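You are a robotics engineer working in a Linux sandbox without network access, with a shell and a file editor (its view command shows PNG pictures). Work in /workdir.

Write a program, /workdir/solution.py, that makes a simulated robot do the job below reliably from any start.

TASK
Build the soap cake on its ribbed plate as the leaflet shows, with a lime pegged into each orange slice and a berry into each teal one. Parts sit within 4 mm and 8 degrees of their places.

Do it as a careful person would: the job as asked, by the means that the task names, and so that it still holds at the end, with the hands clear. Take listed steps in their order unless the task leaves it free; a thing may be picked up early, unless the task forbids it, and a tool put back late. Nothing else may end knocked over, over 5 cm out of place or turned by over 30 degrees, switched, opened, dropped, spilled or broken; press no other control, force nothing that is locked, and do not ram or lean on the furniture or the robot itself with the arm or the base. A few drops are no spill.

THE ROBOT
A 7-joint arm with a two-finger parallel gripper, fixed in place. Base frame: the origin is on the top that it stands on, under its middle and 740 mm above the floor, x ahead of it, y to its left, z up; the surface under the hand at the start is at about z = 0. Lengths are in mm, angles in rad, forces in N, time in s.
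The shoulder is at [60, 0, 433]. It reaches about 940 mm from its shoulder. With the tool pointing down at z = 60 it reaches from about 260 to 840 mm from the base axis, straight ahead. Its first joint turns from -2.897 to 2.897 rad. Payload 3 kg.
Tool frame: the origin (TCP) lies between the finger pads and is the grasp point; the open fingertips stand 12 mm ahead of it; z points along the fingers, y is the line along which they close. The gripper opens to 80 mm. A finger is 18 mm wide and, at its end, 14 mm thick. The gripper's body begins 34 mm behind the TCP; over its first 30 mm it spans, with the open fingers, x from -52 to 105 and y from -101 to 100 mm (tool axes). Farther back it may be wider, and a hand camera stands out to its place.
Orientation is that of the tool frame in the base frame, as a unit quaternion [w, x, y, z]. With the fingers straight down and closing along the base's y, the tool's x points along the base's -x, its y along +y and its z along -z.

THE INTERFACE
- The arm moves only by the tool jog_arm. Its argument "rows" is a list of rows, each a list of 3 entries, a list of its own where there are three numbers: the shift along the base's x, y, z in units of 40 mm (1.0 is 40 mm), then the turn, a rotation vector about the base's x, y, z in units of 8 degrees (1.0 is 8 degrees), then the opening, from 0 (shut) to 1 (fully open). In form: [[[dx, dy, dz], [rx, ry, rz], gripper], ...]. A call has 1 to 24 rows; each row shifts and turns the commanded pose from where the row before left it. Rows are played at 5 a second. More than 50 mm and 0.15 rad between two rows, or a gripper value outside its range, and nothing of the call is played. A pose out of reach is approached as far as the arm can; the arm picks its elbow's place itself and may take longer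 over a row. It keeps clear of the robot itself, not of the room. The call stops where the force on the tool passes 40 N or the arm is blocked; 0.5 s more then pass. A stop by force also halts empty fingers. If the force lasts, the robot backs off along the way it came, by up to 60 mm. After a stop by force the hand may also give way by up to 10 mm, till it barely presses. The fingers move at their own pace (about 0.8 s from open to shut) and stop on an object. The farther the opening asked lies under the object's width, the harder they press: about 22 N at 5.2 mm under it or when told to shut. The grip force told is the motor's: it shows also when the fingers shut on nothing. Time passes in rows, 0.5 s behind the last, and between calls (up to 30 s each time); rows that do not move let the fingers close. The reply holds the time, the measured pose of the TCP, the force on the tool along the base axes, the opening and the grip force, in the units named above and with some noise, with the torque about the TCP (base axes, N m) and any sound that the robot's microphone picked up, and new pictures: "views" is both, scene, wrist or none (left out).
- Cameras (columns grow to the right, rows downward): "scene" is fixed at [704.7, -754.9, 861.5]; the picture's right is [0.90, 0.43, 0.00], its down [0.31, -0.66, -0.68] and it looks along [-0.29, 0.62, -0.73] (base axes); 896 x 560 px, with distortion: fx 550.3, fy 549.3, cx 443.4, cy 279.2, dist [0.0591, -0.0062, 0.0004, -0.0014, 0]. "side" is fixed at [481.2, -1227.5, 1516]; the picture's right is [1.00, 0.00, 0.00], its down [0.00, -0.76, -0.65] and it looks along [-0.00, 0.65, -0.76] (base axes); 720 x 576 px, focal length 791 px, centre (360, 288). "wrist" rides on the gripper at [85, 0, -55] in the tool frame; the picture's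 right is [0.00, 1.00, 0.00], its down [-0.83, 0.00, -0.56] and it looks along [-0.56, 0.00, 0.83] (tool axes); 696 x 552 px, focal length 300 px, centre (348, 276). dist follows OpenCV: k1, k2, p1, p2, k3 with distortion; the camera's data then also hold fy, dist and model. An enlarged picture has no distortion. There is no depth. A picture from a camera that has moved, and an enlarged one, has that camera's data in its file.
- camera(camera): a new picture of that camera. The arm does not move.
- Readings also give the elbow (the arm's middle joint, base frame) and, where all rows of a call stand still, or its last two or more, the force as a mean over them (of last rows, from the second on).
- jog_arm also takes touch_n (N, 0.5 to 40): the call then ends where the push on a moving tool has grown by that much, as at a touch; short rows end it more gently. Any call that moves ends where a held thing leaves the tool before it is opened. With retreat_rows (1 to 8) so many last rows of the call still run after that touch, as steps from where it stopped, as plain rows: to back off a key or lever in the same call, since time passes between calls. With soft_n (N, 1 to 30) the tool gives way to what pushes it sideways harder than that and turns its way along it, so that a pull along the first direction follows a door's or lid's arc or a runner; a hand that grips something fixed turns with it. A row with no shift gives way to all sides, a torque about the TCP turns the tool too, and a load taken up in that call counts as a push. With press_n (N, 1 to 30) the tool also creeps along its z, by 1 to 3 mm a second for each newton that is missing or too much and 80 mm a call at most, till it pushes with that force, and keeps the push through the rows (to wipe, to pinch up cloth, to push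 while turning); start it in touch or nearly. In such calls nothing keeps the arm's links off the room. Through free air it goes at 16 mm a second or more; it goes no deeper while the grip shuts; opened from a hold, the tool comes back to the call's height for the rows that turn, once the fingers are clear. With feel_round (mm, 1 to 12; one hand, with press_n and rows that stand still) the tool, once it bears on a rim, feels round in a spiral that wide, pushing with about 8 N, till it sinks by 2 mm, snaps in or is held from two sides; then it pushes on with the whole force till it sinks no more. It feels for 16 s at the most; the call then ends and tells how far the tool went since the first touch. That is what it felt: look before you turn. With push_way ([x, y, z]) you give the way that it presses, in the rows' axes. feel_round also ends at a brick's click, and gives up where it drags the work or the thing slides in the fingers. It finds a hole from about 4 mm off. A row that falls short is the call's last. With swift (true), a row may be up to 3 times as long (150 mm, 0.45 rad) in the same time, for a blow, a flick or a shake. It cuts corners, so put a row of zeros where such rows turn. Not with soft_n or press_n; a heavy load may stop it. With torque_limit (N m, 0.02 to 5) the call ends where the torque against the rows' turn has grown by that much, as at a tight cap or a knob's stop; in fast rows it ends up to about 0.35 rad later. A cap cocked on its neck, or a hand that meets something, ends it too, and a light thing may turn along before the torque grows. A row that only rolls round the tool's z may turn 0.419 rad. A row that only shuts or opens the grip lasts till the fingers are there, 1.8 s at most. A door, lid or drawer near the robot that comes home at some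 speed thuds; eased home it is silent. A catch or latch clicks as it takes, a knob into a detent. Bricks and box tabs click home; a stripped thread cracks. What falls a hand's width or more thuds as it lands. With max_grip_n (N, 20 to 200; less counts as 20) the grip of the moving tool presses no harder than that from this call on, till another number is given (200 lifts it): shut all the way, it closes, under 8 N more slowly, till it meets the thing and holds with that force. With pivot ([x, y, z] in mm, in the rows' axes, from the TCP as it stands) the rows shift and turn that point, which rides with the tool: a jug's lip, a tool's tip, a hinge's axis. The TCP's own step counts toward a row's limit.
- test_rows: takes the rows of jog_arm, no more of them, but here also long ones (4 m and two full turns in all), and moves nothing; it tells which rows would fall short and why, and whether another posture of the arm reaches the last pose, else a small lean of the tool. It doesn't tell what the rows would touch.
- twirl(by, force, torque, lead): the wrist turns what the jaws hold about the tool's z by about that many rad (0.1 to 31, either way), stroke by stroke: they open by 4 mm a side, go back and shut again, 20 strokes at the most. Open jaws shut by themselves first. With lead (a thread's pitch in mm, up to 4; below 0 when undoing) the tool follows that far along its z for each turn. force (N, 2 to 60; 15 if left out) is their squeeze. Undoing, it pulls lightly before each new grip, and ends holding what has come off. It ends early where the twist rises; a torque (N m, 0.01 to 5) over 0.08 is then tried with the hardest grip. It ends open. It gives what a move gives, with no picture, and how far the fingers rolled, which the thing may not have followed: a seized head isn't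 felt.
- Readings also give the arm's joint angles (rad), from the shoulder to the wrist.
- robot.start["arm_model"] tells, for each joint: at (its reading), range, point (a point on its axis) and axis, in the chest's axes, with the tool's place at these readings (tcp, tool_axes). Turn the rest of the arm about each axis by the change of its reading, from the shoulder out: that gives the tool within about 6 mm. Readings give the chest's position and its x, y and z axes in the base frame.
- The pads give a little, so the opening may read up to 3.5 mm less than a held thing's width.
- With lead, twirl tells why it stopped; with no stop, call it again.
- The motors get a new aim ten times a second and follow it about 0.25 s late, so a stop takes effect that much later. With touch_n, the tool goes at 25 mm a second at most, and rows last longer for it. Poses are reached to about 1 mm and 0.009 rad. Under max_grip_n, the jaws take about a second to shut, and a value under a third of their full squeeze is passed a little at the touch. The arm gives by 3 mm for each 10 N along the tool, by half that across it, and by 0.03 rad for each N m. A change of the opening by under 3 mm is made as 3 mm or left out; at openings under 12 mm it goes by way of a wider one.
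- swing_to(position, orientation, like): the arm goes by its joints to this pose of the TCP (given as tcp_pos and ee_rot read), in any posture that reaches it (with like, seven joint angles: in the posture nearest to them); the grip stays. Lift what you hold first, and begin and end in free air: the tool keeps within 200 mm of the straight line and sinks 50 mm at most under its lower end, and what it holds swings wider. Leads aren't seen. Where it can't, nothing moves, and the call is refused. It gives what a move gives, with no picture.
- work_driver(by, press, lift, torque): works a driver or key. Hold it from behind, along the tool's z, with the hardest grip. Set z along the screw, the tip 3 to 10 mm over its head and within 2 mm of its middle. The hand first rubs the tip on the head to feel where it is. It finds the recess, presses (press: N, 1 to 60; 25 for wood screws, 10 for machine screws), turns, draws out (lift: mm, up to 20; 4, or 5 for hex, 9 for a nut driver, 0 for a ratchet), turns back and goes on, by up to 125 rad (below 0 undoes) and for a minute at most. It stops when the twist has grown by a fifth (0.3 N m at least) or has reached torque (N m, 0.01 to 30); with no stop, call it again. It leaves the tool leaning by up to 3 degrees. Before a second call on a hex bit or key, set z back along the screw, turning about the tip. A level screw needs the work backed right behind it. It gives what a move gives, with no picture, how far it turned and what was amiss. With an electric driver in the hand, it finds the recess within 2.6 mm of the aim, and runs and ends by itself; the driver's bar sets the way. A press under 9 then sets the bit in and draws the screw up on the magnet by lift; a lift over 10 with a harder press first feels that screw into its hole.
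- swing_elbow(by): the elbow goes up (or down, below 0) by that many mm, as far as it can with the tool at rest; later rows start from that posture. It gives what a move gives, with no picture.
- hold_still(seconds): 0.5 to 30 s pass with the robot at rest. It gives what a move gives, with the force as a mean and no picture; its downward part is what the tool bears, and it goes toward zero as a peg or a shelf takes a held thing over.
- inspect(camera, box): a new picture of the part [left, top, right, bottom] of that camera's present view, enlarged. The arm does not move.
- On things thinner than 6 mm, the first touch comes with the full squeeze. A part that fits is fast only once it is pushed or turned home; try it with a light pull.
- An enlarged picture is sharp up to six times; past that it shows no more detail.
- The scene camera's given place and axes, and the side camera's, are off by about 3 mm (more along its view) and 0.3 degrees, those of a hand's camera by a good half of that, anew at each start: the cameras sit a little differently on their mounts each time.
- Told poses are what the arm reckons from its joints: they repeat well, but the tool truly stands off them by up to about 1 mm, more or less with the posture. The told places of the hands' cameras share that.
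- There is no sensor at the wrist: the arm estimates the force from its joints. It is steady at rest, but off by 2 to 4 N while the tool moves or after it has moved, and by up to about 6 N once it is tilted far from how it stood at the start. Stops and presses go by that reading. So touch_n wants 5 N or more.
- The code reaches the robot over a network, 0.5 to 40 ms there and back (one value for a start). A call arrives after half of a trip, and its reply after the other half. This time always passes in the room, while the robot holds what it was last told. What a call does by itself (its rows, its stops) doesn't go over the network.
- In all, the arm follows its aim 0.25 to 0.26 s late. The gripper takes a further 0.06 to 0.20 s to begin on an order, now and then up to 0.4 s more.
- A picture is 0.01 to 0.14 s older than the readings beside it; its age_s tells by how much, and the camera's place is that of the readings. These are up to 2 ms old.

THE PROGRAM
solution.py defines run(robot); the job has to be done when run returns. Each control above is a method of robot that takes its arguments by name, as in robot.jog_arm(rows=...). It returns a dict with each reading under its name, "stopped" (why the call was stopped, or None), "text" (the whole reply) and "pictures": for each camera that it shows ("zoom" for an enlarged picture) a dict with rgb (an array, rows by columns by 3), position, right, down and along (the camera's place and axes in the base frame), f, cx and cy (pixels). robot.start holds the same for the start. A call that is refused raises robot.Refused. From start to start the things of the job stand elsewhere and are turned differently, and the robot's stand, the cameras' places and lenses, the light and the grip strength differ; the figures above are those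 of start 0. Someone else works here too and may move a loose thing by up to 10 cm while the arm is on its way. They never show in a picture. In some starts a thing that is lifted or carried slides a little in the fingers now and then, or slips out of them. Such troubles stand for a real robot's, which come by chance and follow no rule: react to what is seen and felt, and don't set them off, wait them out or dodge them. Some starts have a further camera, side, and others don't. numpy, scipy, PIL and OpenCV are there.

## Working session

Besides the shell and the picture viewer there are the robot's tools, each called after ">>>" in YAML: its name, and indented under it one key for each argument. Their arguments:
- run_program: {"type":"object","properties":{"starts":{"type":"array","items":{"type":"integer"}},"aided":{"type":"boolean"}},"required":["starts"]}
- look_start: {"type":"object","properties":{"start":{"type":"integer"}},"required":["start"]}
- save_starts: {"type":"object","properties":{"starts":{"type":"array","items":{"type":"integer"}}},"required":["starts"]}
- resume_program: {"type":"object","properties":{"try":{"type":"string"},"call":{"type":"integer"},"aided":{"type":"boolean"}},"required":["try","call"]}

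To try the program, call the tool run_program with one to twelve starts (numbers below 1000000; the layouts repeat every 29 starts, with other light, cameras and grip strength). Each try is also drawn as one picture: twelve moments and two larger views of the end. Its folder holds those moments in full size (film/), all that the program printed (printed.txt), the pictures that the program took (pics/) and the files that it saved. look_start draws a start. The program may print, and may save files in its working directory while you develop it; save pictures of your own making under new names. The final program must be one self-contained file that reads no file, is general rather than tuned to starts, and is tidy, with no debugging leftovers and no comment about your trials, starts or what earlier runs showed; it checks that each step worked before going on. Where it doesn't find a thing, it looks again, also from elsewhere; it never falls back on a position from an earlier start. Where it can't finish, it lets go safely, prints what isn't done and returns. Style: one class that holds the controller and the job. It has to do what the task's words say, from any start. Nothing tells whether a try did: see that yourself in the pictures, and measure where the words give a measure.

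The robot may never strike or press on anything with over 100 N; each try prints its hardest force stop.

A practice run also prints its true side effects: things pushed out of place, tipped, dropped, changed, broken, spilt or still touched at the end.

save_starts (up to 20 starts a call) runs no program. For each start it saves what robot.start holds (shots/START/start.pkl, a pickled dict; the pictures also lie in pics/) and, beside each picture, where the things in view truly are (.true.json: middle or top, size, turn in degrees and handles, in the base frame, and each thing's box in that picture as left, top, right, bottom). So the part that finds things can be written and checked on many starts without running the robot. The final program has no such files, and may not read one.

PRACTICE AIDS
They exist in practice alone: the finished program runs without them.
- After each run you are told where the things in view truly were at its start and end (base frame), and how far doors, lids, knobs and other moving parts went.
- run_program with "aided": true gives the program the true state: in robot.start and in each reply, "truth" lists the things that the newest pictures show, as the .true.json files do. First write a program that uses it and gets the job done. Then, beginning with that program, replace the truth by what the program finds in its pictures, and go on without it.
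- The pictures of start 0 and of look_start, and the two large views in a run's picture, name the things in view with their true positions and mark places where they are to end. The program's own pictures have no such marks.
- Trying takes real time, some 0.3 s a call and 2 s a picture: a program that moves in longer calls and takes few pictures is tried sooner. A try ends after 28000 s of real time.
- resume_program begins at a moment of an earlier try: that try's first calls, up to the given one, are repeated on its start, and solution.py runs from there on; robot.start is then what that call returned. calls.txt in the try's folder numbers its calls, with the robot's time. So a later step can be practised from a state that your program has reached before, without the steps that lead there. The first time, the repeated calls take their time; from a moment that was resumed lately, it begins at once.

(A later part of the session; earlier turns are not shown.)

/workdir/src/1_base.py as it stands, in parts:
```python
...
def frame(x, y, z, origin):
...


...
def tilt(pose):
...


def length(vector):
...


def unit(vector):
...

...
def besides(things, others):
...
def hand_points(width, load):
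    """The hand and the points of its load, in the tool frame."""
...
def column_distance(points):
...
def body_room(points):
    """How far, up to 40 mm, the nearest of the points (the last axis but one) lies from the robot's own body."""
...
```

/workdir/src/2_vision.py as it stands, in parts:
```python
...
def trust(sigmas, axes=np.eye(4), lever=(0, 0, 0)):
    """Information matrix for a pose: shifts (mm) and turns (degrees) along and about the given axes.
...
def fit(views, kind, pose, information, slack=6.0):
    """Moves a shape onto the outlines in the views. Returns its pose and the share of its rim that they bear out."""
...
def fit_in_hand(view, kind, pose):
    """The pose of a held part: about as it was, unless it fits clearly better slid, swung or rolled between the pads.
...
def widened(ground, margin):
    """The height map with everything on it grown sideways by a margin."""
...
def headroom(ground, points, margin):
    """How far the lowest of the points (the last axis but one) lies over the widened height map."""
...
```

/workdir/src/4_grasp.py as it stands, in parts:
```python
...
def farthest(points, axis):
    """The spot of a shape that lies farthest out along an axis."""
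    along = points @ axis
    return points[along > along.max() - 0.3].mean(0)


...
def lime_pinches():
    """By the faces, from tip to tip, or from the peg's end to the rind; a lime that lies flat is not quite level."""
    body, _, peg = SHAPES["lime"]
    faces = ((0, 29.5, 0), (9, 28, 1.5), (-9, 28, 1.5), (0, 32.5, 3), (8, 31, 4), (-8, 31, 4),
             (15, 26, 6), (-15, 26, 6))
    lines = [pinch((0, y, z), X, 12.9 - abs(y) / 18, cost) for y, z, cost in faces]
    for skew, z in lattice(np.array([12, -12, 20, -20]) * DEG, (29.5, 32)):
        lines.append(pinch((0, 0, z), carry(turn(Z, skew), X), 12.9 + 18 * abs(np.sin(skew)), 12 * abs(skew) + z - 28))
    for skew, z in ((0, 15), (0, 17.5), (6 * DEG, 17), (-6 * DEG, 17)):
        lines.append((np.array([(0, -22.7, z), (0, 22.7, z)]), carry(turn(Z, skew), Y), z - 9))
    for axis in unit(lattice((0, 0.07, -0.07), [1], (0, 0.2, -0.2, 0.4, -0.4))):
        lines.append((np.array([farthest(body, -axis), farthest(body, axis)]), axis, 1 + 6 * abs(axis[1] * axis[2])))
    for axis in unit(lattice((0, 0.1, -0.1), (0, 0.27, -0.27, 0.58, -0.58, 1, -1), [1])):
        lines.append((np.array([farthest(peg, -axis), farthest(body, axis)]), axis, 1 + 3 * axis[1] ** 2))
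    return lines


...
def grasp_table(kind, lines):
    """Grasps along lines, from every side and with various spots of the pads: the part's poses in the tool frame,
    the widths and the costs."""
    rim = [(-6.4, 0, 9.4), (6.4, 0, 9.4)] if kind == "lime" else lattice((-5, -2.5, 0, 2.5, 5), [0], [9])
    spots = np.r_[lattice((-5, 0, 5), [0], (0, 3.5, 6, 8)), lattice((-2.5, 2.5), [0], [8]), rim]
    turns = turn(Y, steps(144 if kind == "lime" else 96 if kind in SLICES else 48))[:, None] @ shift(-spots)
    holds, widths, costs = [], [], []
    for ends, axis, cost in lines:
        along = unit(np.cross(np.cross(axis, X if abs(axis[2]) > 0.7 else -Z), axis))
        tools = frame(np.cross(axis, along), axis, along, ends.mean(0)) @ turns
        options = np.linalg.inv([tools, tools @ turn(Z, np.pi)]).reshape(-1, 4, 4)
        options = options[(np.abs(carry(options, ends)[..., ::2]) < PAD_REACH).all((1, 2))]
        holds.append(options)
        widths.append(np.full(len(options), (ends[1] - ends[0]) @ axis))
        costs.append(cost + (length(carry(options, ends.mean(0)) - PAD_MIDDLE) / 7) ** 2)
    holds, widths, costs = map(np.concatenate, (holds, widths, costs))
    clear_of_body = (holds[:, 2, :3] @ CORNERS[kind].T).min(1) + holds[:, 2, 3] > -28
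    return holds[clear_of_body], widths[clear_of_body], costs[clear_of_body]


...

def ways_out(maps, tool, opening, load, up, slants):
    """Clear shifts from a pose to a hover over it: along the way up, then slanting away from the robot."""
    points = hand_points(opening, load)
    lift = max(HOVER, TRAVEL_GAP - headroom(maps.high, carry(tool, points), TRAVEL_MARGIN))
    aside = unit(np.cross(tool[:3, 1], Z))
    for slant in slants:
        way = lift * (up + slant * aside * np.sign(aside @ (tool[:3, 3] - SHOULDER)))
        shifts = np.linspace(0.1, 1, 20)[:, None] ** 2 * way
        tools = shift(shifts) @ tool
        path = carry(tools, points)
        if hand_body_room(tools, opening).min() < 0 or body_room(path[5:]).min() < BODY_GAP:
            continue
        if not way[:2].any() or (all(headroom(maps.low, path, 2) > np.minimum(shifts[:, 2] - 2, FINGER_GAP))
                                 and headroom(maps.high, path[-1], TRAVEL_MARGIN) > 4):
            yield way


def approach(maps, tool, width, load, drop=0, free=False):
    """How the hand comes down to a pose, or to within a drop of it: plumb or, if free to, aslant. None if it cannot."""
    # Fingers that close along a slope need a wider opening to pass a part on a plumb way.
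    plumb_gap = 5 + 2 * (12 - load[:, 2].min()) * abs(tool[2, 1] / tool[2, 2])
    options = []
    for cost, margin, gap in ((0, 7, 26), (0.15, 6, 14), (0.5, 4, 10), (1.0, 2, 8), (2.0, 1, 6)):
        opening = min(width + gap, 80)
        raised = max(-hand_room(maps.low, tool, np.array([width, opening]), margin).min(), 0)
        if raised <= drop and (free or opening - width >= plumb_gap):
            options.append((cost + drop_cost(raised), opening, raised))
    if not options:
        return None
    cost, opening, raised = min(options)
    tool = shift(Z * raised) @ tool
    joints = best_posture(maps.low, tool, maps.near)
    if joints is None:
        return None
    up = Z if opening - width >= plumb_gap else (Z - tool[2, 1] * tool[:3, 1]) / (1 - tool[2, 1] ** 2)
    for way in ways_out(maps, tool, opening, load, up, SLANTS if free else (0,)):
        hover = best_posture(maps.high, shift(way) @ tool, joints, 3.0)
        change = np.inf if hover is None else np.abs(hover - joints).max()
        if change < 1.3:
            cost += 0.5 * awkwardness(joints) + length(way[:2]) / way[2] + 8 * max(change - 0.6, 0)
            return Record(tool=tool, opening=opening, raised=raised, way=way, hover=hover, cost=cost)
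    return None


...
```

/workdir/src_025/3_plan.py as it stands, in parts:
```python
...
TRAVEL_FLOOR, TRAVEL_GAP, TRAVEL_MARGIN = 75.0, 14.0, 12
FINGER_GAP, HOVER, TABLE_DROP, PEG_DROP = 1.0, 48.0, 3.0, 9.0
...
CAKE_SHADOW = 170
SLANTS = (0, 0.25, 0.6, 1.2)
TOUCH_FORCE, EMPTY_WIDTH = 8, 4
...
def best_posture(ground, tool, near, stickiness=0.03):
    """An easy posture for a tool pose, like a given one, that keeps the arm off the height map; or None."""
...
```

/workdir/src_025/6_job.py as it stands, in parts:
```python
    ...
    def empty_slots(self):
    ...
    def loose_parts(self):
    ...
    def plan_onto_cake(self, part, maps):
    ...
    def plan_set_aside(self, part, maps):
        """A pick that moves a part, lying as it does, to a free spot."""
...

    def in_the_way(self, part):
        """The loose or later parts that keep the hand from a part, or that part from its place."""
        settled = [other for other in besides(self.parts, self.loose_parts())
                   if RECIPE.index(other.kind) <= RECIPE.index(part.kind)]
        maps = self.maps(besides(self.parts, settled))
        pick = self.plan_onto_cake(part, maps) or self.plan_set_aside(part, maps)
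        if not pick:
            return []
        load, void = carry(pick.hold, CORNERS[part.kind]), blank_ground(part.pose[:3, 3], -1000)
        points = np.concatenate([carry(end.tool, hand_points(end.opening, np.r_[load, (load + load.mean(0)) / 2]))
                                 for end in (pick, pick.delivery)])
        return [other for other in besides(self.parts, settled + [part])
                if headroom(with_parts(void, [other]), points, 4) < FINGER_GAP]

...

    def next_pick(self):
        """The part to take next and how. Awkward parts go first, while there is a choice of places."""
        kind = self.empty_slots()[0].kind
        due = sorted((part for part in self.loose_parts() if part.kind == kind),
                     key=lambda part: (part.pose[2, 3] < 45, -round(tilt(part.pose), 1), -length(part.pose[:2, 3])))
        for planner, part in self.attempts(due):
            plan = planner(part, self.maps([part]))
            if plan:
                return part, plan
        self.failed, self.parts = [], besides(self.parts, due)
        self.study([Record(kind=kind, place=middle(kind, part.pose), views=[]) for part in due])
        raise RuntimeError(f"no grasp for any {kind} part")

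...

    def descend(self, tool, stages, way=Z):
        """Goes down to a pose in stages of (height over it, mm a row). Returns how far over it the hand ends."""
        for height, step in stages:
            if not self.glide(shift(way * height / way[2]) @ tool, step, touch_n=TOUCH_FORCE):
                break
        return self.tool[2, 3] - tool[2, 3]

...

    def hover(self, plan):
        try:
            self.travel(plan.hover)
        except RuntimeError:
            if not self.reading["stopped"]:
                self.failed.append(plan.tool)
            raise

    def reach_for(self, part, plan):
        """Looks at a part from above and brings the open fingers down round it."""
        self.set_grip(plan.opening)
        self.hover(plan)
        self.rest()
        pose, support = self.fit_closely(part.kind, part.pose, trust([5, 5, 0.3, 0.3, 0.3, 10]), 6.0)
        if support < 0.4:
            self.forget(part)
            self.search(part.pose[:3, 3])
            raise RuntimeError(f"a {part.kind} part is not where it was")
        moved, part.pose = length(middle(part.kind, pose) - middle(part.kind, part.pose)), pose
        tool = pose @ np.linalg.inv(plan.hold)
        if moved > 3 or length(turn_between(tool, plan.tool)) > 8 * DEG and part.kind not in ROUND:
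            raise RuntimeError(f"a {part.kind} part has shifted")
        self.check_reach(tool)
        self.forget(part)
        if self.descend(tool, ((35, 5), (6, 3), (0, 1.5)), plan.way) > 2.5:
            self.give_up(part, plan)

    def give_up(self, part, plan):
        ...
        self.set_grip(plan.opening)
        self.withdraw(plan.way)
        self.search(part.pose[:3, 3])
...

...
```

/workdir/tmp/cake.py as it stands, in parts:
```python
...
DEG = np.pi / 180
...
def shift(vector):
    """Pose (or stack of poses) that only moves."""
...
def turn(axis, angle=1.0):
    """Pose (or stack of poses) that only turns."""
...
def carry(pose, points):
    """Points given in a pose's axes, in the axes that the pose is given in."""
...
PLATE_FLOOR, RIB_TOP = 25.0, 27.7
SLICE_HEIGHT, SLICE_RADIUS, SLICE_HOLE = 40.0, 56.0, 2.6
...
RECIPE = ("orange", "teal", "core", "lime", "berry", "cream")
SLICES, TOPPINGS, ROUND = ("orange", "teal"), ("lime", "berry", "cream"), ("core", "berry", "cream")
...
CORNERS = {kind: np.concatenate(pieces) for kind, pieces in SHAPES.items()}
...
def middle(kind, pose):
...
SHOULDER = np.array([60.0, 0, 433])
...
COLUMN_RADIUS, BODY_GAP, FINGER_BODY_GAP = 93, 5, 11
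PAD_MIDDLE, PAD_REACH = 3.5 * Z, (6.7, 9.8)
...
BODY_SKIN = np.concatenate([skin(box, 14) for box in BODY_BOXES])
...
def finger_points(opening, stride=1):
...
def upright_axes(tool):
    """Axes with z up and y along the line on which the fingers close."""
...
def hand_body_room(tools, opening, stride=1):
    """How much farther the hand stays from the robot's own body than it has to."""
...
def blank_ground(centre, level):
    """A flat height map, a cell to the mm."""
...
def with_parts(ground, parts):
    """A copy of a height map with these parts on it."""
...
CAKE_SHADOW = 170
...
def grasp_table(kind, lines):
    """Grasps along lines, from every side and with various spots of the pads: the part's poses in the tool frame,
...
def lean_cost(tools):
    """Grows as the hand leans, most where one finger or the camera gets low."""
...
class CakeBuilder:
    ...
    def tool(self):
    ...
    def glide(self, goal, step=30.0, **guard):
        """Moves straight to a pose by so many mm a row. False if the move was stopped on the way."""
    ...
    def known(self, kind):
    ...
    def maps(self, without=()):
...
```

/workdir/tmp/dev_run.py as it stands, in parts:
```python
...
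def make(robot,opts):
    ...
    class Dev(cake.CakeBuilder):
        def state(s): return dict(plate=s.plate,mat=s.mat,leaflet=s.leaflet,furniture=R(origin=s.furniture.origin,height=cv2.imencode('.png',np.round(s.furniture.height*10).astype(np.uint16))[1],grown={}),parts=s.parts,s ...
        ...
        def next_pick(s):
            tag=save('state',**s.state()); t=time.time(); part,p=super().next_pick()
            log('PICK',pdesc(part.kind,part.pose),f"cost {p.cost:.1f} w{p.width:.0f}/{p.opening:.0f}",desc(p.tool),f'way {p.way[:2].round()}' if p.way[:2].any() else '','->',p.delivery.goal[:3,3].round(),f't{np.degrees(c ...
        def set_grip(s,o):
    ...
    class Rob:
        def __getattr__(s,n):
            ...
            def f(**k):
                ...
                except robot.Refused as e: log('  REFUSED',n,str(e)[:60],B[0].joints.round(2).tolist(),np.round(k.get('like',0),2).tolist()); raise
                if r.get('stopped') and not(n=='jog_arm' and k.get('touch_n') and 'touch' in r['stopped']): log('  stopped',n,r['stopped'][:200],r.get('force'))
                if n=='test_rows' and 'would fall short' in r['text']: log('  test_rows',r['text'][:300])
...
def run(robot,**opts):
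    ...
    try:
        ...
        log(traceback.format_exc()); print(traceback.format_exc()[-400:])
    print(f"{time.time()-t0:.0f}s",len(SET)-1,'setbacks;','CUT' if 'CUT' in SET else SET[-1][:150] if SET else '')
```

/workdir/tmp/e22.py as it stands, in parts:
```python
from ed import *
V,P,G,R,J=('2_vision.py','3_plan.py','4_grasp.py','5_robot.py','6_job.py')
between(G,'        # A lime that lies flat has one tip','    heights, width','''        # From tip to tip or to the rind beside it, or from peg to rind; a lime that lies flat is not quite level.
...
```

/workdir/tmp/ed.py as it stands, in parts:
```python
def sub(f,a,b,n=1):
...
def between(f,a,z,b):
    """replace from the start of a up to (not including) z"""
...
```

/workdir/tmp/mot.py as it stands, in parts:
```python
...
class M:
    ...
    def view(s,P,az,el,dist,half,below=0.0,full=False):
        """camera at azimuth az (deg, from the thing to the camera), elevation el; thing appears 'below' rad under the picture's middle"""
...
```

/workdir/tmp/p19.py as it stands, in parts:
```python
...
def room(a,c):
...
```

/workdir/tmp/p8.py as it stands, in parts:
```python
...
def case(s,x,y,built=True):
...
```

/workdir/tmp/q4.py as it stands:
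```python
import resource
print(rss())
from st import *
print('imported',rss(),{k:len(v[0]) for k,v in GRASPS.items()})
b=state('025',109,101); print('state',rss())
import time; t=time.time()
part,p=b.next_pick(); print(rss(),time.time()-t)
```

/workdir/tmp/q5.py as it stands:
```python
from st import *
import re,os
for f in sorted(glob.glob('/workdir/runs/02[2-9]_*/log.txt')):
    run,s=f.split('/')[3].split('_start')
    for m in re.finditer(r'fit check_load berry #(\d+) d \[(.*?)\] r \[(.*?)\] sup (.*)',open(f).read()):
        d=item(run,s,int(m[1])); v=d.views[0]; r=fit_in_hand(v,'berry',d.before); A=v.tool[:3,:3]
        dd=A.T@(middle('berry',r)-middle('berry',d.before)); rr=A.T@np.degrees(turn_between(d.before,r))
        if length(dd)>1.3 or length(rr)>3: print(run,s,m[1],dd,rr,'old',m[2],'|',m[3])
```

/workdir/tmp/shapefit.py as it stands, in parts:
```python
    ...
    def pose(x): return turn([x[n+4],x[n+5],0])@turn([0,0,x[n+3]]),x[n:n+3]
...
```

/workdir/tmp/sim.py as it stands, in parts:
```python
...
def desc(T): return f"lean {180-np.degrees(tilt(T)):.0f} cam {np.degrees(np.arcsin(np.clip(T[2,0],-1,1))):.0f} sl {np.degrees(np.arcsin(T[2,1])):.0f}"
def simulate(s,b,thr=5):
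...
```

View /workdir/tmp/m0.png

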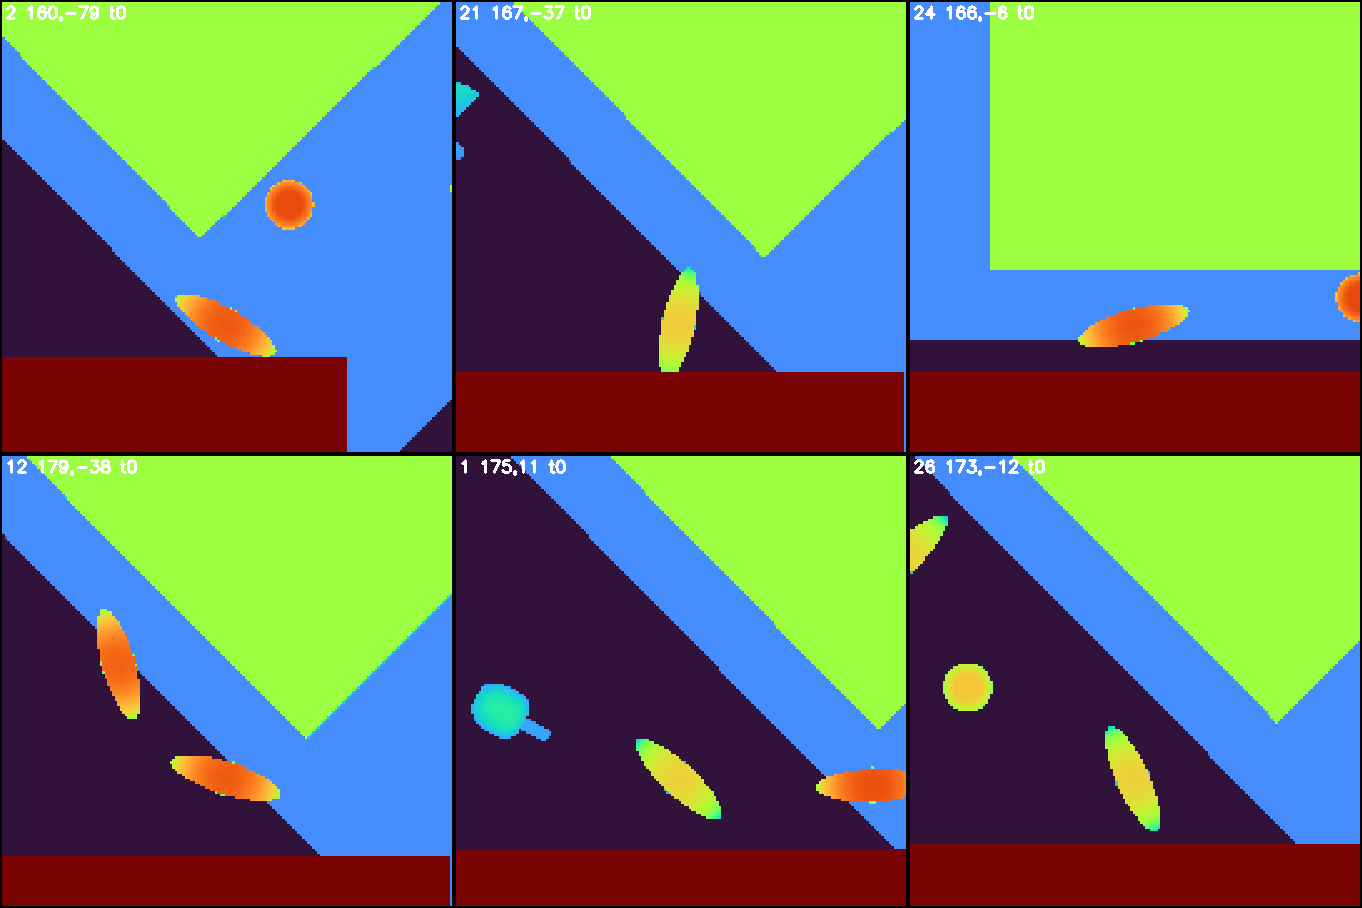

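```bash
cd /workdir && python - <<'E'
import sys; sys.path.insert(0,'tmp')
from ed import *
between('2_vision.py','def fit_in_hand','def find_hole','''def fit_in_hand(view, kind, pose):
    """The pose of a held part: about as it was, unless it fits clearly better slid, swung or rolled between the pads."""
    axes, pads = upright_axes(view.tool), carry(view.tool, PAD_MIDDLE)
    lever, rolls = pads - middle(kind, pose), kind == "lime"
    firm, support = fit([view], kind, pose, trust([1, 0.4, 0.6, 3 if rolls else 1, 2, 1], axes, lever), 3.0)
    if kind == "berry":
        # Its body hides its peg, and its round outline tells neither depth nor swing.
        return firm
    slips = [(0, 0, 0), (4, 0, 0), (9, 0, 0), (2, 15, 0), (2, -15, 0)] + [(0, 0, 12), (0, 0, -12)] * rolls
    guesses = [shift(pads - Z * drop) @ turn(axes[:3, :2] @ (roll, swing), DEG) @ shift(-pads) @ pose
               for drop, swing, roll in slips]
    fits = [fit([view], kind, guess, trust([3, 0.6, 5, 6 if rolls else 1, 8, 1], axes, lever), 4.0) for guess in guesses]
    return max(fits + [(firm, support + 0.06)], key=lambda pair: pair[1])[0]


''')
E
sh tmp/build.sh; cd tmp; python q5.py;  cat > q7.py <<'E'
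from p8 import *
import cake
def tips(skews,zs):
    return [(np.array([(0,-22.7,z),(0,22.7,z)]),carry(turn(Z,k*DEG),Y),0) for k in skews for z in zs]
s,x,y=map(int,sys.argv[1:4])
b,part=case(s,x,y); b.parts=[p for p in b.parts if p.kind not in TOPPINGS or p is part]; m=b.maps([part])
for sk in (-12,-6,0,6,12):
  for z in (13.5,15,17):
    holds,w,c=grasp_table('lime',tips([sk],[z]))
    if not len(holds): continue
    T=part.pose@np.linalg.inv(holds); ok=np.isfinite(lean_cost(T)); T=T[ok]; w=w[ok]
    F=carry(T,finger_points(w+6)); B=carry(T,BODY_SKIN); own=hand_body_room(T,w+6)
    out=[]
    for mg in (1,3,6):
        r=np.min([headroom(m.low,F,1)-1,headroom(m.low,B,mg)-2,own],0); i=r.argmax(); out.append(f'm{mg}: {r[i]:.1f} own {own[i]:.1f} {desc(T[i])} z{T[i,2,3]:.0f}')
    print(sk,z,len(T),' | '.join(out))
E
python q7.py 2 160 -79
```

```text
-12 13.5 460 m1: -11.0 own -11.0 lean 45 cam 45 sl -0 z27 | m3: -11.0 own -11.0 lean 45 cam 45 sl -0 z27 | m6: -11.0 own -11.0 lean 45 cam 45 sl -0 z27
-12 15 460 m1: -11.0 own -11.0 lean 45 cam 45 sl -0 z28 | m3: -11.0 own -11.0 lean 45 cam 45 sl -0 z28 | m6: -11.0 own -11.0 lean 45 cam 45 sl -0 z28
-12 17 460 m1: -11.0 own -11.0 lean 45 cam 45 sl -0 z30 | m3: -11.0 own -11.0 lean 45 cam 45 sl -0 z30 | m6: -11.0 own -11.0 lean 45 cam 45 sl -0 z30
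-6 13.5 1000 m1: -11.0 own -11.0 lean 45 cam 45 sl -0 z27 | m3: -11.0 own -11.0 lean 45 cam 45 sl -0 z27 | m6: -11.0 own -11.0 lean 45 cam 45 sl -0 z27
-6 15 1000 m1: -11.0 own -11.0 lean 45 cam 45 sl -0 z28 | m3: -11.0 own -11.0 lean 45 cam 45 sl -0 z28 | m6: -11.0 own -11.0 lean 45 cam 45 sl -0 z28
-6 17 1000 m1: -11.0 own -11.0 lean 45 cam 45 sl -0 z30 | m3: -11.0 own -11.0 lean 45 cam 45 sl -0 z30 | m6: -11.0 own -11.0 lean 45 cam 45 sl -0 z30
0 13.5 2080 m1: -7.9 own -7.9 lean 10 cam -10 sl 0 z25 | m3: -7.9 own -7.9 lean 10 cam -10 sl 0 z25 | m6: -7.9 own -7.9 lean 10 cam -10 sl 0 z25
0 15 2080 m1: -7.8 own -7.8 lean 27 cam -27 sl 0 z29 | m3: -7.8 own -7.8 lean 27 cam -27 sl 0 z29 | m6: -7.8 own -7.8 lean 27 cam -27 sl 0 z29
0 17 2080 m1: -6.4 own -6.4 lean 45 cam 45 sl -0 z28 | m3: -6.4 own -6.4 lean 45 cam 45 sl -0 z28 | m6: -6.4 own -6.4 lean 45 cam 45 sl -0 z28
6 13.5 1000 m1: -7.6 own -6.4 lean 27 cam -27 sl 0 z28 | m3: -7.6 own -6.4 lean 27 cam -27 sl 0 z28 | m6: -7.6 own -6.4 lean 27 cam -27 sl 0 z28
6 15 1000 m1: -6.6 own -6.6 lean 27 cam -27 sl 0 z30 | m3: -6.6 own -6.6 lean 27 cam -27 sl 0 z30 | m6: -6.6 own -6.6 lean 27 cam -27 sl 0 z30
6 17 1000 m1: -7.0 own -7.0 lean 45 cam 45 sl -0 z28 | m3: -7.0 own -7.0 lean 45 cam 45 sl -0 z28 | m6: -7.0 own -7.0 lean 45 cam 45 sl -0 z28
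12 13.5 460 m1: -6.2 own -6.2 lean 25 cam -25 sl 0 z28 | m3: -6.2 own -6.2 lean 25 cam -25 sl 0 z28 | m6: -6.2 own -6.2 lean 25 cam -25 sl 0 z28
12 15 460 m1: -6.5 own -6.5 lean 25 cam -25 sl 0 z29 | m3: -6.5 own -6.5 lean 25 cam -25 sl 0 z29 | m6: -6.5 own -6.5 lean 25 cam -25 sl 0 z29
12 17 460 m1: -6.1 own -6.1 lean 27 cam -27 sl 0 z31 | m3: -6.1 own -6.1 lean 27 cam -27 sl 0 z31 | m6: -6.1 own -6.1 lean 27 cam -27 sl 0 z31
```

```bash
cd /workdir/tmp && cat > q8.py <<'E'
from p8 import *
def signed(P):
    r=[np.where(P[...,2]>98,column_distance(P)-COLUMN_RADIUS,99)]
    for box in STAND_BOXES:
        q=np.maximum(box[:,0]-P,P-box[:,1]); r.append(length(np.maximum(q,0))+np.minimum(q.max(-1),0))
    return np.min(r,0)
s,x,y=map(int,sys.argv[1:4])
b,part=case(s,x,y); b.parts=[p for p in b.parts if p.kind not in TOPPINGS or p is part]; m=b.maps([part])
for sk in (-10,0,10):
    holds,w,c=grasp_table('lime',[(np.array([(0,-22.7,z),(0,22.7,z)]),carry(turn(Z,sk*DEG),Y),0) for z in (13.5,15,17)])
    T=part.pose@np.linalg.inv(holds); ok=np.isfinite(lean_cost(T))&(T[:,0,2]<0); T=T[ok]; w=w[ok]
    cam=np.degrees(np.arcsin(T[:,2,0])).round()
    for cc in (-30,-20,45,50,55,60,65,70,75,80):
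        k=np.abs(cam-cc)<1.3
        if not k.any(): continue
        t=T[k]; F=carry(t,finger_points(w[k]+6)); B=carry(t,BODY_SKIN); sb=signed(B); sf=signed(F).min(1)-11
        r=np.c_[sb.min(1)-5,sf,headroom(m.low,F,1)-1,headroom(m.low,B,2)-2]; i=r.min(1).argmax()
        hb=B[i][:,2]-widened(m.low,2)[tuple(np.rint(B[i][:,:2]-m.low.origin).astype(int).T)]
        print(sk,cc,r[i].round(1),t[i,:3,3].round(),'slab pt',BODY_SKIN[sb[i].argmin()].round(),'low pt',BODY_SKIN[hb.argmin()].round(),B[i][hb.argmin()].round())
E
python q8.py 2 160 -79
```

```text
-10 -30 [-14.4 -17.    2.8   2.6] [163. -81.  28.] slab pt [-27.  48. -50.] low pt [108. -13. -46.] [ 261. -145.   14.]
-10 -20 [-16.7 -14.4   8.3  28. ] [164. -82.  33.] slab pt [-41.  16. -42.] low pt [108. -13. -46.] [ 263. -147.   39.]
-10 45 [ -9.9 -16.8   1.9   8.7] [164. -82.  27.] slab pt [108.   0. -46.] low pt [-52.  16. -42.] [ 225. -112.   20.]
-10 50 [ -2.8 -16.6   0.7   2.5] [164. -82.  26.] slab pt [ 19. -48. -34.] low pt [-52.  16. -42.] [ 225. -111.   14.]
-10 55 [ -0.7 -16.4  -1.2  -3.5] [164. -82.  26.] slab pt [ 19. -48. -34.] low pt [-52.  16. -42.] [ 224. -111.    7.]
-10 60 [  2.2 -16.1  -3.1  -9.5] [164. -82.  26.] slab pt [ 19. -48. -34.] low pt [-52.  16. -42.] [ 223. -110.    1.]
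-10 65 [  5.8 -15.8  -5.  -15.3] [165. -82.  25.] slab pt [ 19. -48. -34.] low pt [-52.  16. -42.] [ 221. -108.   -4.]
-10 70 [  5.1 -16.7  -2.1 -16.2] [163. -81.  29.] slab pt [ 19. -48. -34.] low pt [-52.  16. -42.] [ 218. -106.   -5.]
-10 75 [  5.5 -17.8   0.1 -18.6] [162. -80.  32.] slab pt [ 19. -48. -34.] low pt [-52.  16. -42.] [ 214. -102.   -8.]
-10 80 [  9.3 -17.   -1.8 -23.4] [162. -81.  32.] slab pt [ 19. -48. -34.] low pt [-52.  16. -42.] [ 211. -100.  -12.]
0 -30 [ -9.4 -10.    6.8  -9.5] [166. -82.  32.] slab pt [-19.  48. -34.] low pt [108. -13. -46.] [ 274. -128.   18.]
0 -20 [-13.7 -12.6   8.3  12. ] [168. -83.  33.] slab pt [-41.  16. -42.] low pt [108. -13. -46.] [ 277. -130.   39.]
0 45 [-4.2 -6.4  3.3 -5.9] [170. -84.  28.] slab pt [108.  13. -46.] low pt [-52.  16. -42.] [ 236. -103.   21.]
0 50 [  2.   -9.5   4.6 -10.6] [167. -83.  29.] slab pt [108.  13. -46.] low pt [-52.  16. -42.] [ 232. -101.   16.]
0 55 [  2.7 -12.7   8.9 -12.3] [164. -81.  33.] slab pt [ 19. -48. -34.] low pt [-52.  16. -42.] [228. -99.  15.]
0 60 [  6.6 -11.8  11.9 -14.8] [165. -81.  36.] slab pt [ 19. -48. -34.] low pt [-52.  16. -42.] [227. -98.  12.]
0 65 [ 10.3 -10.9   9.3 -20.6] [165. -82.  36.] slab pt [ 19. -48. -34.] low pt [-52.  16. -42.] [226. -97.   6.]
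0 70 [ 13.7  -9.9   5.3 -26.2] [166. -82.  35.] slab pt [ 19. -48. -34.] low pt [-52.  16. -42.] [224. -97.   1.]
0 75 [ 17.2  -8.8   3.  -31.7] [167. -83.  35.] slab pt [ 19. -48. -34.] low pt [-52.  16. -42.] [222. -95.  -5.]
0 80 [ 20.8  -7.7   0.6 -37. ] [168. -83.  34.] slab pt [ 19. -48. -34.] low pt [-52.  16. -42.] [219. -94. -10.]
10 -30 [-9.4 -6.9  6.3 -9.9] [163. -80.  31.] slab pt [-52.  -5. -42.] low pt [108. -13. -46.] [ 277. -107.   17.]
10 -20 [-15.  -12.5  10.   13.7] [161. -79.  34.] slab pt [-41.   5. -42.] low pt [108. -13. -46.] [ 276. -106.   41.]
10 45 [-12.   -6.7   1.9  -7.3] [164. -80.  27.] slab pt [108.  13. -46.] low pt [-52.  16. -42.] [232. -87.  20.]
10 50 [ -2.4  -6.5   5.3 -10. ] [165. -80.  30.] slab pt [108.  13. -46.] low pt [-52.  16. -42.] [232. -87.  17.]
10 55 [  7.4  -6.2   5.2 -16. ] [165. -81.  29.] slab pt [108.  13. -46.] low pt [-52.  16. -42.] [231. -87.  11.]
10 60 [ 15.8  -5.9   5.2 -22. ] [165. -81.  29.] slab pt [ 19. -48. -34.] low pt [-52.  16. -42.] [229. -86.   5.]
10 65 [ 16.6  -7.4   9.9 -23.3] [164. -80.  33.] slab pt [ 19. -48. -34.] low pt [-52.  16. -42.] [225. -85.   4.]
10 70 [ 20.   -6.6   7.1 -28.7] [164. -80.  33.] slab pt [ 19. -48. -34.] low pt [-52.  16. -42.] [223. -84.  -2.]
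10 75 [ 21.2  -7.9   3.3 -34.6] [162. -80.  32.] slab pt [ 19. -48. -34.] low pt [-52.  16. -42.] [219. -83.  -8.]
10 80 [ 24.5  -6.9   0.4 -39.4] [163. -80.  32.] slab pt [ 19. -48. -34.] low pt [-52.  16. -42.] [216. -82. -12.]
```

```bash
cd /workdir && python - <<'E'
import sys; sys.path.insert(0,'tmp')
from ed import *
between('4_grasp.py','def ways_out','def approach','''def along(way, heights):
    """The shifts at given heights on a way, which is given by its shifts from the lowest up."""
    return np.stack([np.interp(heights, way[:, 2], way[:, axis]) for axis in (0, 1)] + [heights], -1)


def ways_out(maps, tool, opening, load, up, slants):
    """Clear ways from a pose to a hover over it: a short stretch up, then slanting away from the robot."""
    points = hand_points(opening, load)
    lift = max(HOVER, TRAVEL_GAP - headroom(maps.high, carry(tool, points), TRAVEL_MARGIN))
    aside, heights = unit(np.cross(tool[:3, 1], Z)), lift * np.linspace(0.1, 1, 20) ** 2
    aside *= np.sign(aside @ (tool[:3, 3] - SHOULDER))
    for slant in slants:
        way = np.array([0 * up, LAST_STRETCH * up, lift * up + (lift - LAST_STRETCH) * slant * aside])
        tools = shift(along(way, heights)) @ tool
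        path = carry(tools, points)
        if hand_body_room(tools, opening).min() < 0 or body_room(path[5:]).min() < BODY_GAP:
            continue
        if not way[:, :2].any() or (all(headroom(maps.low, path, 2) > np.minimum(heights - 2, FINGER_GAP))
                                    and headroom(maps.high, path[-1], TRAVEL_MARGIN) > 4):
            yield way


''')
sub('4_grasp.py','best_posture(maps.high, shift(way) @ tool, joints, 3.0)','best_posture(maps.high, shift(way[-1]) @ tool, joints, 3.0)')
sub('4_grasp.py','length(way[:2]) / way[2]','length(way[-1, :2]) / way[-1, 2]')
sub('4_grasp.py','(15, 26, 6), (-15, 26, 6))','(15, 26, 6), (-15, 26, 6), (17, 24.5, 9), (-17, 24.5, 9))')
sub('3_plan.py','SLANTS = (0, 0.25, 0.6, 1.2)','''# The hand may come down aslant, but for the last stretch.
SLANTS, LAST_STRETCH = (0, 0.25, 0.6, 1.2), 6''')
between('6_job.py','    def descend','    def hover','''    def descend(self, tool, stages, way=np.zeros((1, 3))):
        """Goes down to a pose in stages of (height over it, mm a row). Returns how far over it the hand ends."""
        for height, step in stages:
            if not self.glide(shift(along(way, height)) @ tool, step, touch_n=TOUCH_FORCE):
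                break
        return self.tool[2, 3] - tool[2, 3]

    def withdraw(self, *shifts):
        for pose in shift(shifts) @ self.tool:
            self.glide(pose, 12)

''')
sub('6_job.py','''        if self.descend(tool, ((35, 5), (6, 3), (0, 1.5)), plan.way) > 2.5:
''','''        if self.descend(tool, ((35, 5), (LAST_STRETCH, 3), (0, 1.5), (0, 1.5)), plan.way) > 2.5:
''')
s=open('src/6_job.py').read().replace('self.withdraw(plan.way)','self.withdraw(*plan.way[1 if plan.way[:, :2].any() else 2:])'); open('src/6_job.py','w').write(s)
s=open('tmp/dev_run.py').read().replace("f'way {p.way[:2].round()}' if p.way[:2].any()","f'way {p.way[-1,:2].round()}' if p.way[:,:2].any()")
s=s.replace("""                if r.get('stopped') and not(n=='jog_arm' and k.get('touch_n') and 'touch' in r['stopped'])""","""                if n=='swing_to': print(np.round(B[0].joints,3).tolist(),np.round(k['like'],3).tolist(),np.round(r['joint angles'],3).tolist(),file=SW,flush=True)
                if r.get('stopped') and not(n=='jog_arm' and k.get('touch_n') and 'as much as was asked' in r['stopped'])""").replace("N=[0];","SW=open('swings.txt','w'); N=[0];")
s=s.replace("""    print(f"{time.time()-t0:.0f}s",""","""    import resource; print(f"{resource.getrusage(0).ru_maxrss//1024}MB {time.time()-t0:.0f}s",""")
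open('tmp/dev_run.py','w').write(s)
E
sh tmp/build.sh; cd tmp; cat > q9.py <<'E'
from sim import *
for run,s,n in (('024',21,19),('024',79,19),('024',50,20),('024',50,22),('024',41,29),('024',30,19),('025',88,101)):
    b=state(run,s,n); b.failed=[]
    part=min(b.known('lime'),key=lambda p:length(middle('lime',p.pose)[:2]-(165,0)))
    t=time.time(); p=b.plan_set_aside(part,b.maps([part]))
    print(s,middle('lime',part.pose),p and (round(p.cost,1),round(p.width),round(p.opening),desc(p.tool),p.tool[:3,3].round(),p.way[-1].round(),p.hover),round(time.time()-t))
E
python q9.py
```

```text
21 [166.87 -37.39  16.48] (np.float64(15.6), 12, 22, 'lean 20 cam -20 sl 0', array([191., -42.,  33.]), array([109., -23.,  99.]), array([-1.44,  0.32,  0.96,  2.88, -0.72,  0.54, -2.69])) 2
79 [168.   -36.38  16.11] (np.float64(15.4), 12, 20, 'lean 20 cam -20 sl 0', array([191., -41.,  28.]), array([23., -5., 99.]), array([ 0.46,  0.65, -0.89,  2.75, -2.19, -0.53, -1.16])) 2
50 [167.22 -36.59  15.96] (np.float64(15.6), 12, 20, 'lean 20 cam -20 sl -0', array([190., -42.,  28.]), array([ 23.,  -5., 100.]), array([ 0.46,  0.65, -0.89,  2.75, -2.19, -0.53, -1.16])) 2
50 [167.14 -36.69  15.77] (np.float64(16.1), 12, 20, 'lean 20 cam -20 sl -0', array([191., -42.,  30.]), array([ 23.,  -5., 100.]), array([ 0.46,  0.64, -0.89,  2.75, -2.21, -0.53, -1.14])) 2
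41 [179.02 -37.6   24.81] (np.float64(12.8), 45, 71, 'lean 25 cam -25 sl 0', array([188., -41.,  32.]), array([ 0.,  0., 80.]), array([ 0.33,  0.72, -0.78,  2.74, -2.17, -0.53, -1.12])) 2
30 [175.42  11.27  15.75] (np.float64(11.1), 19, 27, 'lean 60 cam 60 sl -0', array([183.,  15.,  31.]), array([20., 11., 97.]), array([ 0.36,  0.4 , -0.03,  2.75, -0.14,  1.04, -0.01])) 2
88 [174.96  11.1   15.86] (np.float64(11.5), 19, 27, 'lean 60 cam 60 sl -0', array([183.,  15.,  29.]), array([ 21.,  11., 100.]), array([ 0.41,  0.4 , -0.07,  2.75, -0.12,  1.04, -0.03])) 2
```

```bash
cd /workdir && python - <<'E'
import sys; sys.path.insert(0,'tmp')
from ed import *
s=open('src/6_job.py').read().replace('self.withdraw(*plan.way[1 if plan.way[:, :2].any() else 2:])','self.withdraw(*plan.way[1:])'); open('src/6_job.py','w').write(s)
between('6_job.py','    def in_the_way','    def next_pick','''    def in_the_way(self, part, last_kept=None):
        """The parts that keep the hand from a part, or that part from its place; seated ones up to a kind stay."""
        settled = [other for other in besides(self.parts, self.loose_parts())
                   if RECIPE.index(other.kind) <= RECIPE.index(last_kept or part.kind)]
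        maps = self.maps(besides(self.parts, settled))
        pick = self.plan_onto_cake(part, maps) or self.plan_set_aside(part, maps)
        if not pick:
            return []
        load, void = carry(pick.hold, CORNERS[part.kind]), blank_ground(part.pose[:3, 3], -1000)
        points = np.concatenate([carry(end.tool, hand_points(end.opening, np.r_[load, (load + load.mean(0)) / 2]))
                                 for end in (pick, pick.delivery)])
        return [other for other in besides(self.parts, settled + [part])
                if headroom(with_parts(void, [other]), points, 4) < FINGER_GAP]

    def attempts(self, due):
        """Planners with their parts: straight onto the cake, else for a regrasp, else to make room."""
        lying = [part for part in self.loose_parts() if part.kind in TOPPINGS and tilt(part.pose) > 60 * DEG]
        shaded = [part for part in lying if length((part.pose - self.plate)[:2, 3]) < CAKE_SHADOW]
        fallen = [part for part in shaded if part.pose[2, 3] > PLATE_FLOOR + SLICE_HEIGHT - 5]
        for part in shaded if len(self.empty_slots()) > 15 else besides(fallen, due):
            yield self.plan_set_aside, part
            yield from ((self.plan_set_aside, other) for other in self.in_the_way(part))
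        for part in due:
            yield self.plan_onto_cake, part
            if not besides([part], lying):
                yield self.plan_regrasp, part
        yield from ((self.plan_regrasp, part) for part in besides(due, lying))
        yield from ((self.plan_set_aside, other) for part in due for other in self.in_the_way(part))
        yield from ((self.plan_set_aside, part) for part in due)
        yield from ((self.plan_set_aside, other) for part in fallen for other in self.in_the_way(part, "core"))

''')
E
sh tmp/build.sh; cd tmp; cat > q10.py <<'E'
from sim import *
b=state('025',104,175); 
print([(p.kind,middle(p.kind,p.pose).round(),int(np.degrees(tilt(p.pose)))) for p in b.loose_parts()])
simulate(104,b,thr=0)
E
python q10.py
```

```text
[('cream', array([ 404., -129.,   30.]), 0), ('berry', array([251., 141.,  75.]), 89)]
   lime [267 249  68] t1 c0.3 w13/27 [lean 1 cam 1] -> [202 544] t1 [lean 1 cam 1] up 0.0 6s
   lime [202 544  25] t0 c0.3 w13/39 [lean 0 cam -0] -> cake t0 [lean 0 cam 0] up 0.0 1s
   lime [208 190  69] t1 c0.7 w13/27 [lean 7 cam 7 sl -1] -> [202 544] t1 [lean 7 cam 7 sl -1] up 0.0 7s
   lime [202 544  25] t0 c0.8 w13/39 [lean 17 cam 17] -> cake t0 [lean 17 cam 17] up 0.0 3s
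   lime [267 130  69] t0 c5.9 w12/18 [lean 23 cam 23] -> [202 544] t0 [lean 23 cam 23] up 0.0 6s
   berry [251 141  75] t89 c1.6 w20/46 [lean 8 cam 8] -> [325 473] t89 [lean 8 cam 8] up 0.0 1s
   lime [202 544  25] t0 c0.8 w13/39 [lean 18 cam 18] -> cake t0 [lean 17 cam 17] up 0.0 2s
   berry [317 459  19] t90 c6.7 w20/46 [lean 22 cam 22] -> cake t10 [lean 58 cam -58] up 3.3 3s
   cream [ 404 -129   30] t0 c0.6 w32/58 [lean 8 cam 8] -> cake t0 [lean 8 cam 7] up 0.9 3s
104 moves 9 left 0 32 s
```

```bash
cd /workdir && python - <<'E'
import sys; sys.path.insert(0,'tmp')
from ed import *
between('6_job.py','    def in_the_way','        if not pick:','''    def in_the_way(self, part, pegged_too=False):
        """The loose, later or, if asked, pegged parts that keep the hand from a part, or that part from its place."""
        settled = [other for other in besides(self.parts, self.loose_parts())
                   if RECIPE.index(other.kind) <= RECIPE.index("core" if pegged_too else part.kind)]
        maps = self.maps(besides(self.parts, settled))
        pick = not pegged_too and self.plan_onto_cake(part, maps) or self.plan_set_aside(part, maps)
''')
sub('6_job.py','self.in_the_way(part, "core"))','self.in_the_way(part, pegged_too=True))')
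E
sh tmp/build.sh; cd tmp; python q10.py; python lg.py 025 104 -a 655 780 | cut -c1-180 | head -30; grep -c . ../runs/025_start104/log.txt
```

```text
[('cream', array([ 404., -129.,   30.]), 0), ('berry', array([251., 141.,  75.]), 89)]
   lime [267 130  69] t0 c5.9 w12/18 [lean 23 cam 23] -> [202 544] t0 [lean 23 cam 23] up 0.0 4s
   berry [251 141  75] t89 c1.6 w20/46 [lean 8 cam 8] -> [330 468] t89 [lean 8 cam 8] up 0.0 1s
   lime [202 544  25] t0 c0.8 w13/39 [lean 18 cam 18] -> cake t0 [lean 17 cam 17] up 0.0 2s
   berry [322 454  19] t90 c6.7 w20/46 [lean 22 cam 22] -> cake t10 [lean 58 cam -58] up 3.3 3s
   cream [ 404 -129   30] t0 c0.6 w32/58 [lean 8 cam 8] -> cake t0 [lean 8 cam 7] up 0.9 3s
104 moves 5 left 0 13 s
 689 rec lime [344. 76.4 17.5] t92 h169 sup 0.94 n3 #105
 689 ### Setback: no grasp for any lime part.
 689 PICK lime [344. 76.4 17.5] t92 h169 cost 3.6 w32/40 [346. 76. 25.] lean 10 cam 10 sl 2 -> [218. 404. 18.] t94 l9 27s #106 call 525
 726 fit reach_for lime #107 d [-0.2 0.4 0. ] r [ 0. -0. 0.2] sup 0.93
 734 descend to 0.0 short 0.4 err [-0.5 0.1] 0.2deg F [ 1.2 -0.4 2.7]
 735 closed 31.0 21.2
 738 fit check_load lime #108 d [0.5 0. 0.1] r [-0.6 0.3 0.3] sup 0.86
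 748 fit check_load lime #109 d [ 0.1 -0.1 -0.1] r [-0.3 0.4 0.2] sup 0.84
 756 descend [201. 406. 25.] lean 8 cam 8 sl -1 to -0.7 short 1.4 err [-0.1 0.4] 0.3deg F [-1.2 1.5 6.6]
 776 rec lime [199.6 404.5 16.4] t94 h-47 sup 0.96 n3 #110
 776 PICK lime [199.6 404.5 16.4] t94 h-47 cost 6.4 w46/72 [196. 405. 24.] lean 9 cam -9 sl -0 -> [267. 130. 53.] t5 l80 2s #111 call 561
283
```

```bash
cd /workdir && python - <<'E'
import sys; sys.path.insert(0,'tmp')
from ed import *
sub('4_grasp.py','''        options = options[(np.abs(carry(options, ends)[..., ::2]) < PAD_REACH).all((1, 2))]
''','''        on_pads = (np.abs(carry(options, ends)[..., ::2]) < PAD_REACH).all((1, 2))
        options = options[on_pads & (carry(options, CORNERS[kind])[..., 2].min(1) > -28)]
''')
sub('4_grasp.py','''    holds, widths, costs = map(np.concatenate, (holds, widths, costs))
    clear_of_body = (holds[:, 2, :3] @ CORNERS[kind].T).min(1) + holds[:, 2, 3] > -28
    return holds[clear_of_body], widths[clear_of_body], costs[clear_of_body]
''','''    return np.concatenate(holds), np.concatenate(widths), np.concatenate(costs)
''')
sub('4_grasp.py','''        along = unit(np.cross(np.cross(axis, X if abs(axis[2]) > 0.7 else -Z), axis))
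        tools = frame(np.cross(axis, along), axis, along, ends.mean(0)) @ turns''','''        ahead = unit(np.cross(np.cross(axis, X if abs(axis[2]) > 0.7 else -Z), axis))
        tools = frame(np.cross(axis, ahead), axis, ahead, ends.mean(0)) @ turns''')
sub('4_grasp.py','''    along = points @ axis
    return points[along > along.max() - 0.3].mean(0)''','''    extent = points @ axis
    return points[extent > extent.max() - 0.3].mean(0)''')
E
grep -n "\balong\b" src/*.py | grep -v '"""\|#' | cut -c1-170; sh tmp/build.sh; cd tmp; time python q4.py
```

```text
src/1_base.py:254:    across, along = 82.5 * np.cos(q4) - 316 * np.sin(q4) - 82.5, 82.5 * np.sin(q4) + 316 * np.cos(q4) + 384
src/1_base.py:261:    q7, wrist, span, q4, across, along = (a[twice] for a in (q7, wrist, span, q4, across, along))
src/1_base.py:262:    q6 = np.arctan2(across * np.cos(q5), along) - np.arctan2(span[:, 0], span[:, 2])
src/2_vision.py:11:    told = frame(picture["right"], picture["down"], picture["along"], picture["position"])
src/2_vision.py:306:    along = np.linspace(-0.95, 0.95, 40)
src/2_vision.py:307:    rim = np.concatenate([np.c_[along, np.full(40, side)][:, ::order] for side in (1, -1) for order in (1, -1)])
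src/4_grasp.py:125:def along(way, heights):
src/4_grasp.py:138:        tools = shift(along(way, heights)) @ tool
src/6_job.py:122:            if not self.glide(shift(along(way, height)) @ tool, step, touch_n=TOUCH_FORCE):
(10, 10)
imported (181, 181) {'orange': 55508, 'teal': 55508, 'core': 16580, 'lime': 203710, 'berry': 78432, 'cream': 18240}
state (183, 200)
(321, 330) 9.297282934188843
real	0m10.755s
user	0m10.622s
sys	0m0.324s
```

```bash
cd /workdir && sed -i 's/def along(way, heights)/def on_way(way, heights)/; s/shift(along(way, /shift(on_way(way, /' src/4_grasp.py src/6_job.py && sh tmp/build.sh && (cd tmp && python sim.py 21 2>&1 | tail -8) && rm -rf src_026 && cp -r src src_026; cat solution.py
```

```text
   orange [840 332  25] t20 c6.0 w54/80 [lean 40 cam 36 sl 14] -> cake t0 [lean 53 cam 53] up 0.0 0s
   lime [ 471 -131   15] t97 c1.7 w46/60 [lean 5 cam 5] -> [581 291] t94 [lean 9 cam 8] up 0.0 9s
   lime [570 280  17] t94 c6.1 w46/72 [lean 12 cam -11] -> cake t5 [lean 78 cam 77] up 3.6 1s
   lime [245  61   9] t85 c5.9 w32/58 [lean 10 cam -10 sl -1] -> [619 224] t94 [lean 30 cam -30 sl 3] up 2.9 9s
   lime [630 235  17] t94 c6.3 w46/72 [lean 12 cam -11] -> cake t5 [lean 78 cam 77] up 3.6 1s
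   lime [ 505 -144   25] t0 c6.4 w17/25 [lean 22 cam 22] -> cake t0 [lean 22 cam 23] up 0.0 1s
   lime [167 -37  16] t0 c15.8 w12/20 [lean 20 cam -20] -> cake t0 [lean 20 cam -20] up 0.0 2s
21 moves 22 left 0 47 s
import sys; sys.path.insert(0,'/workdir/tmp')
from dev_run import run
```

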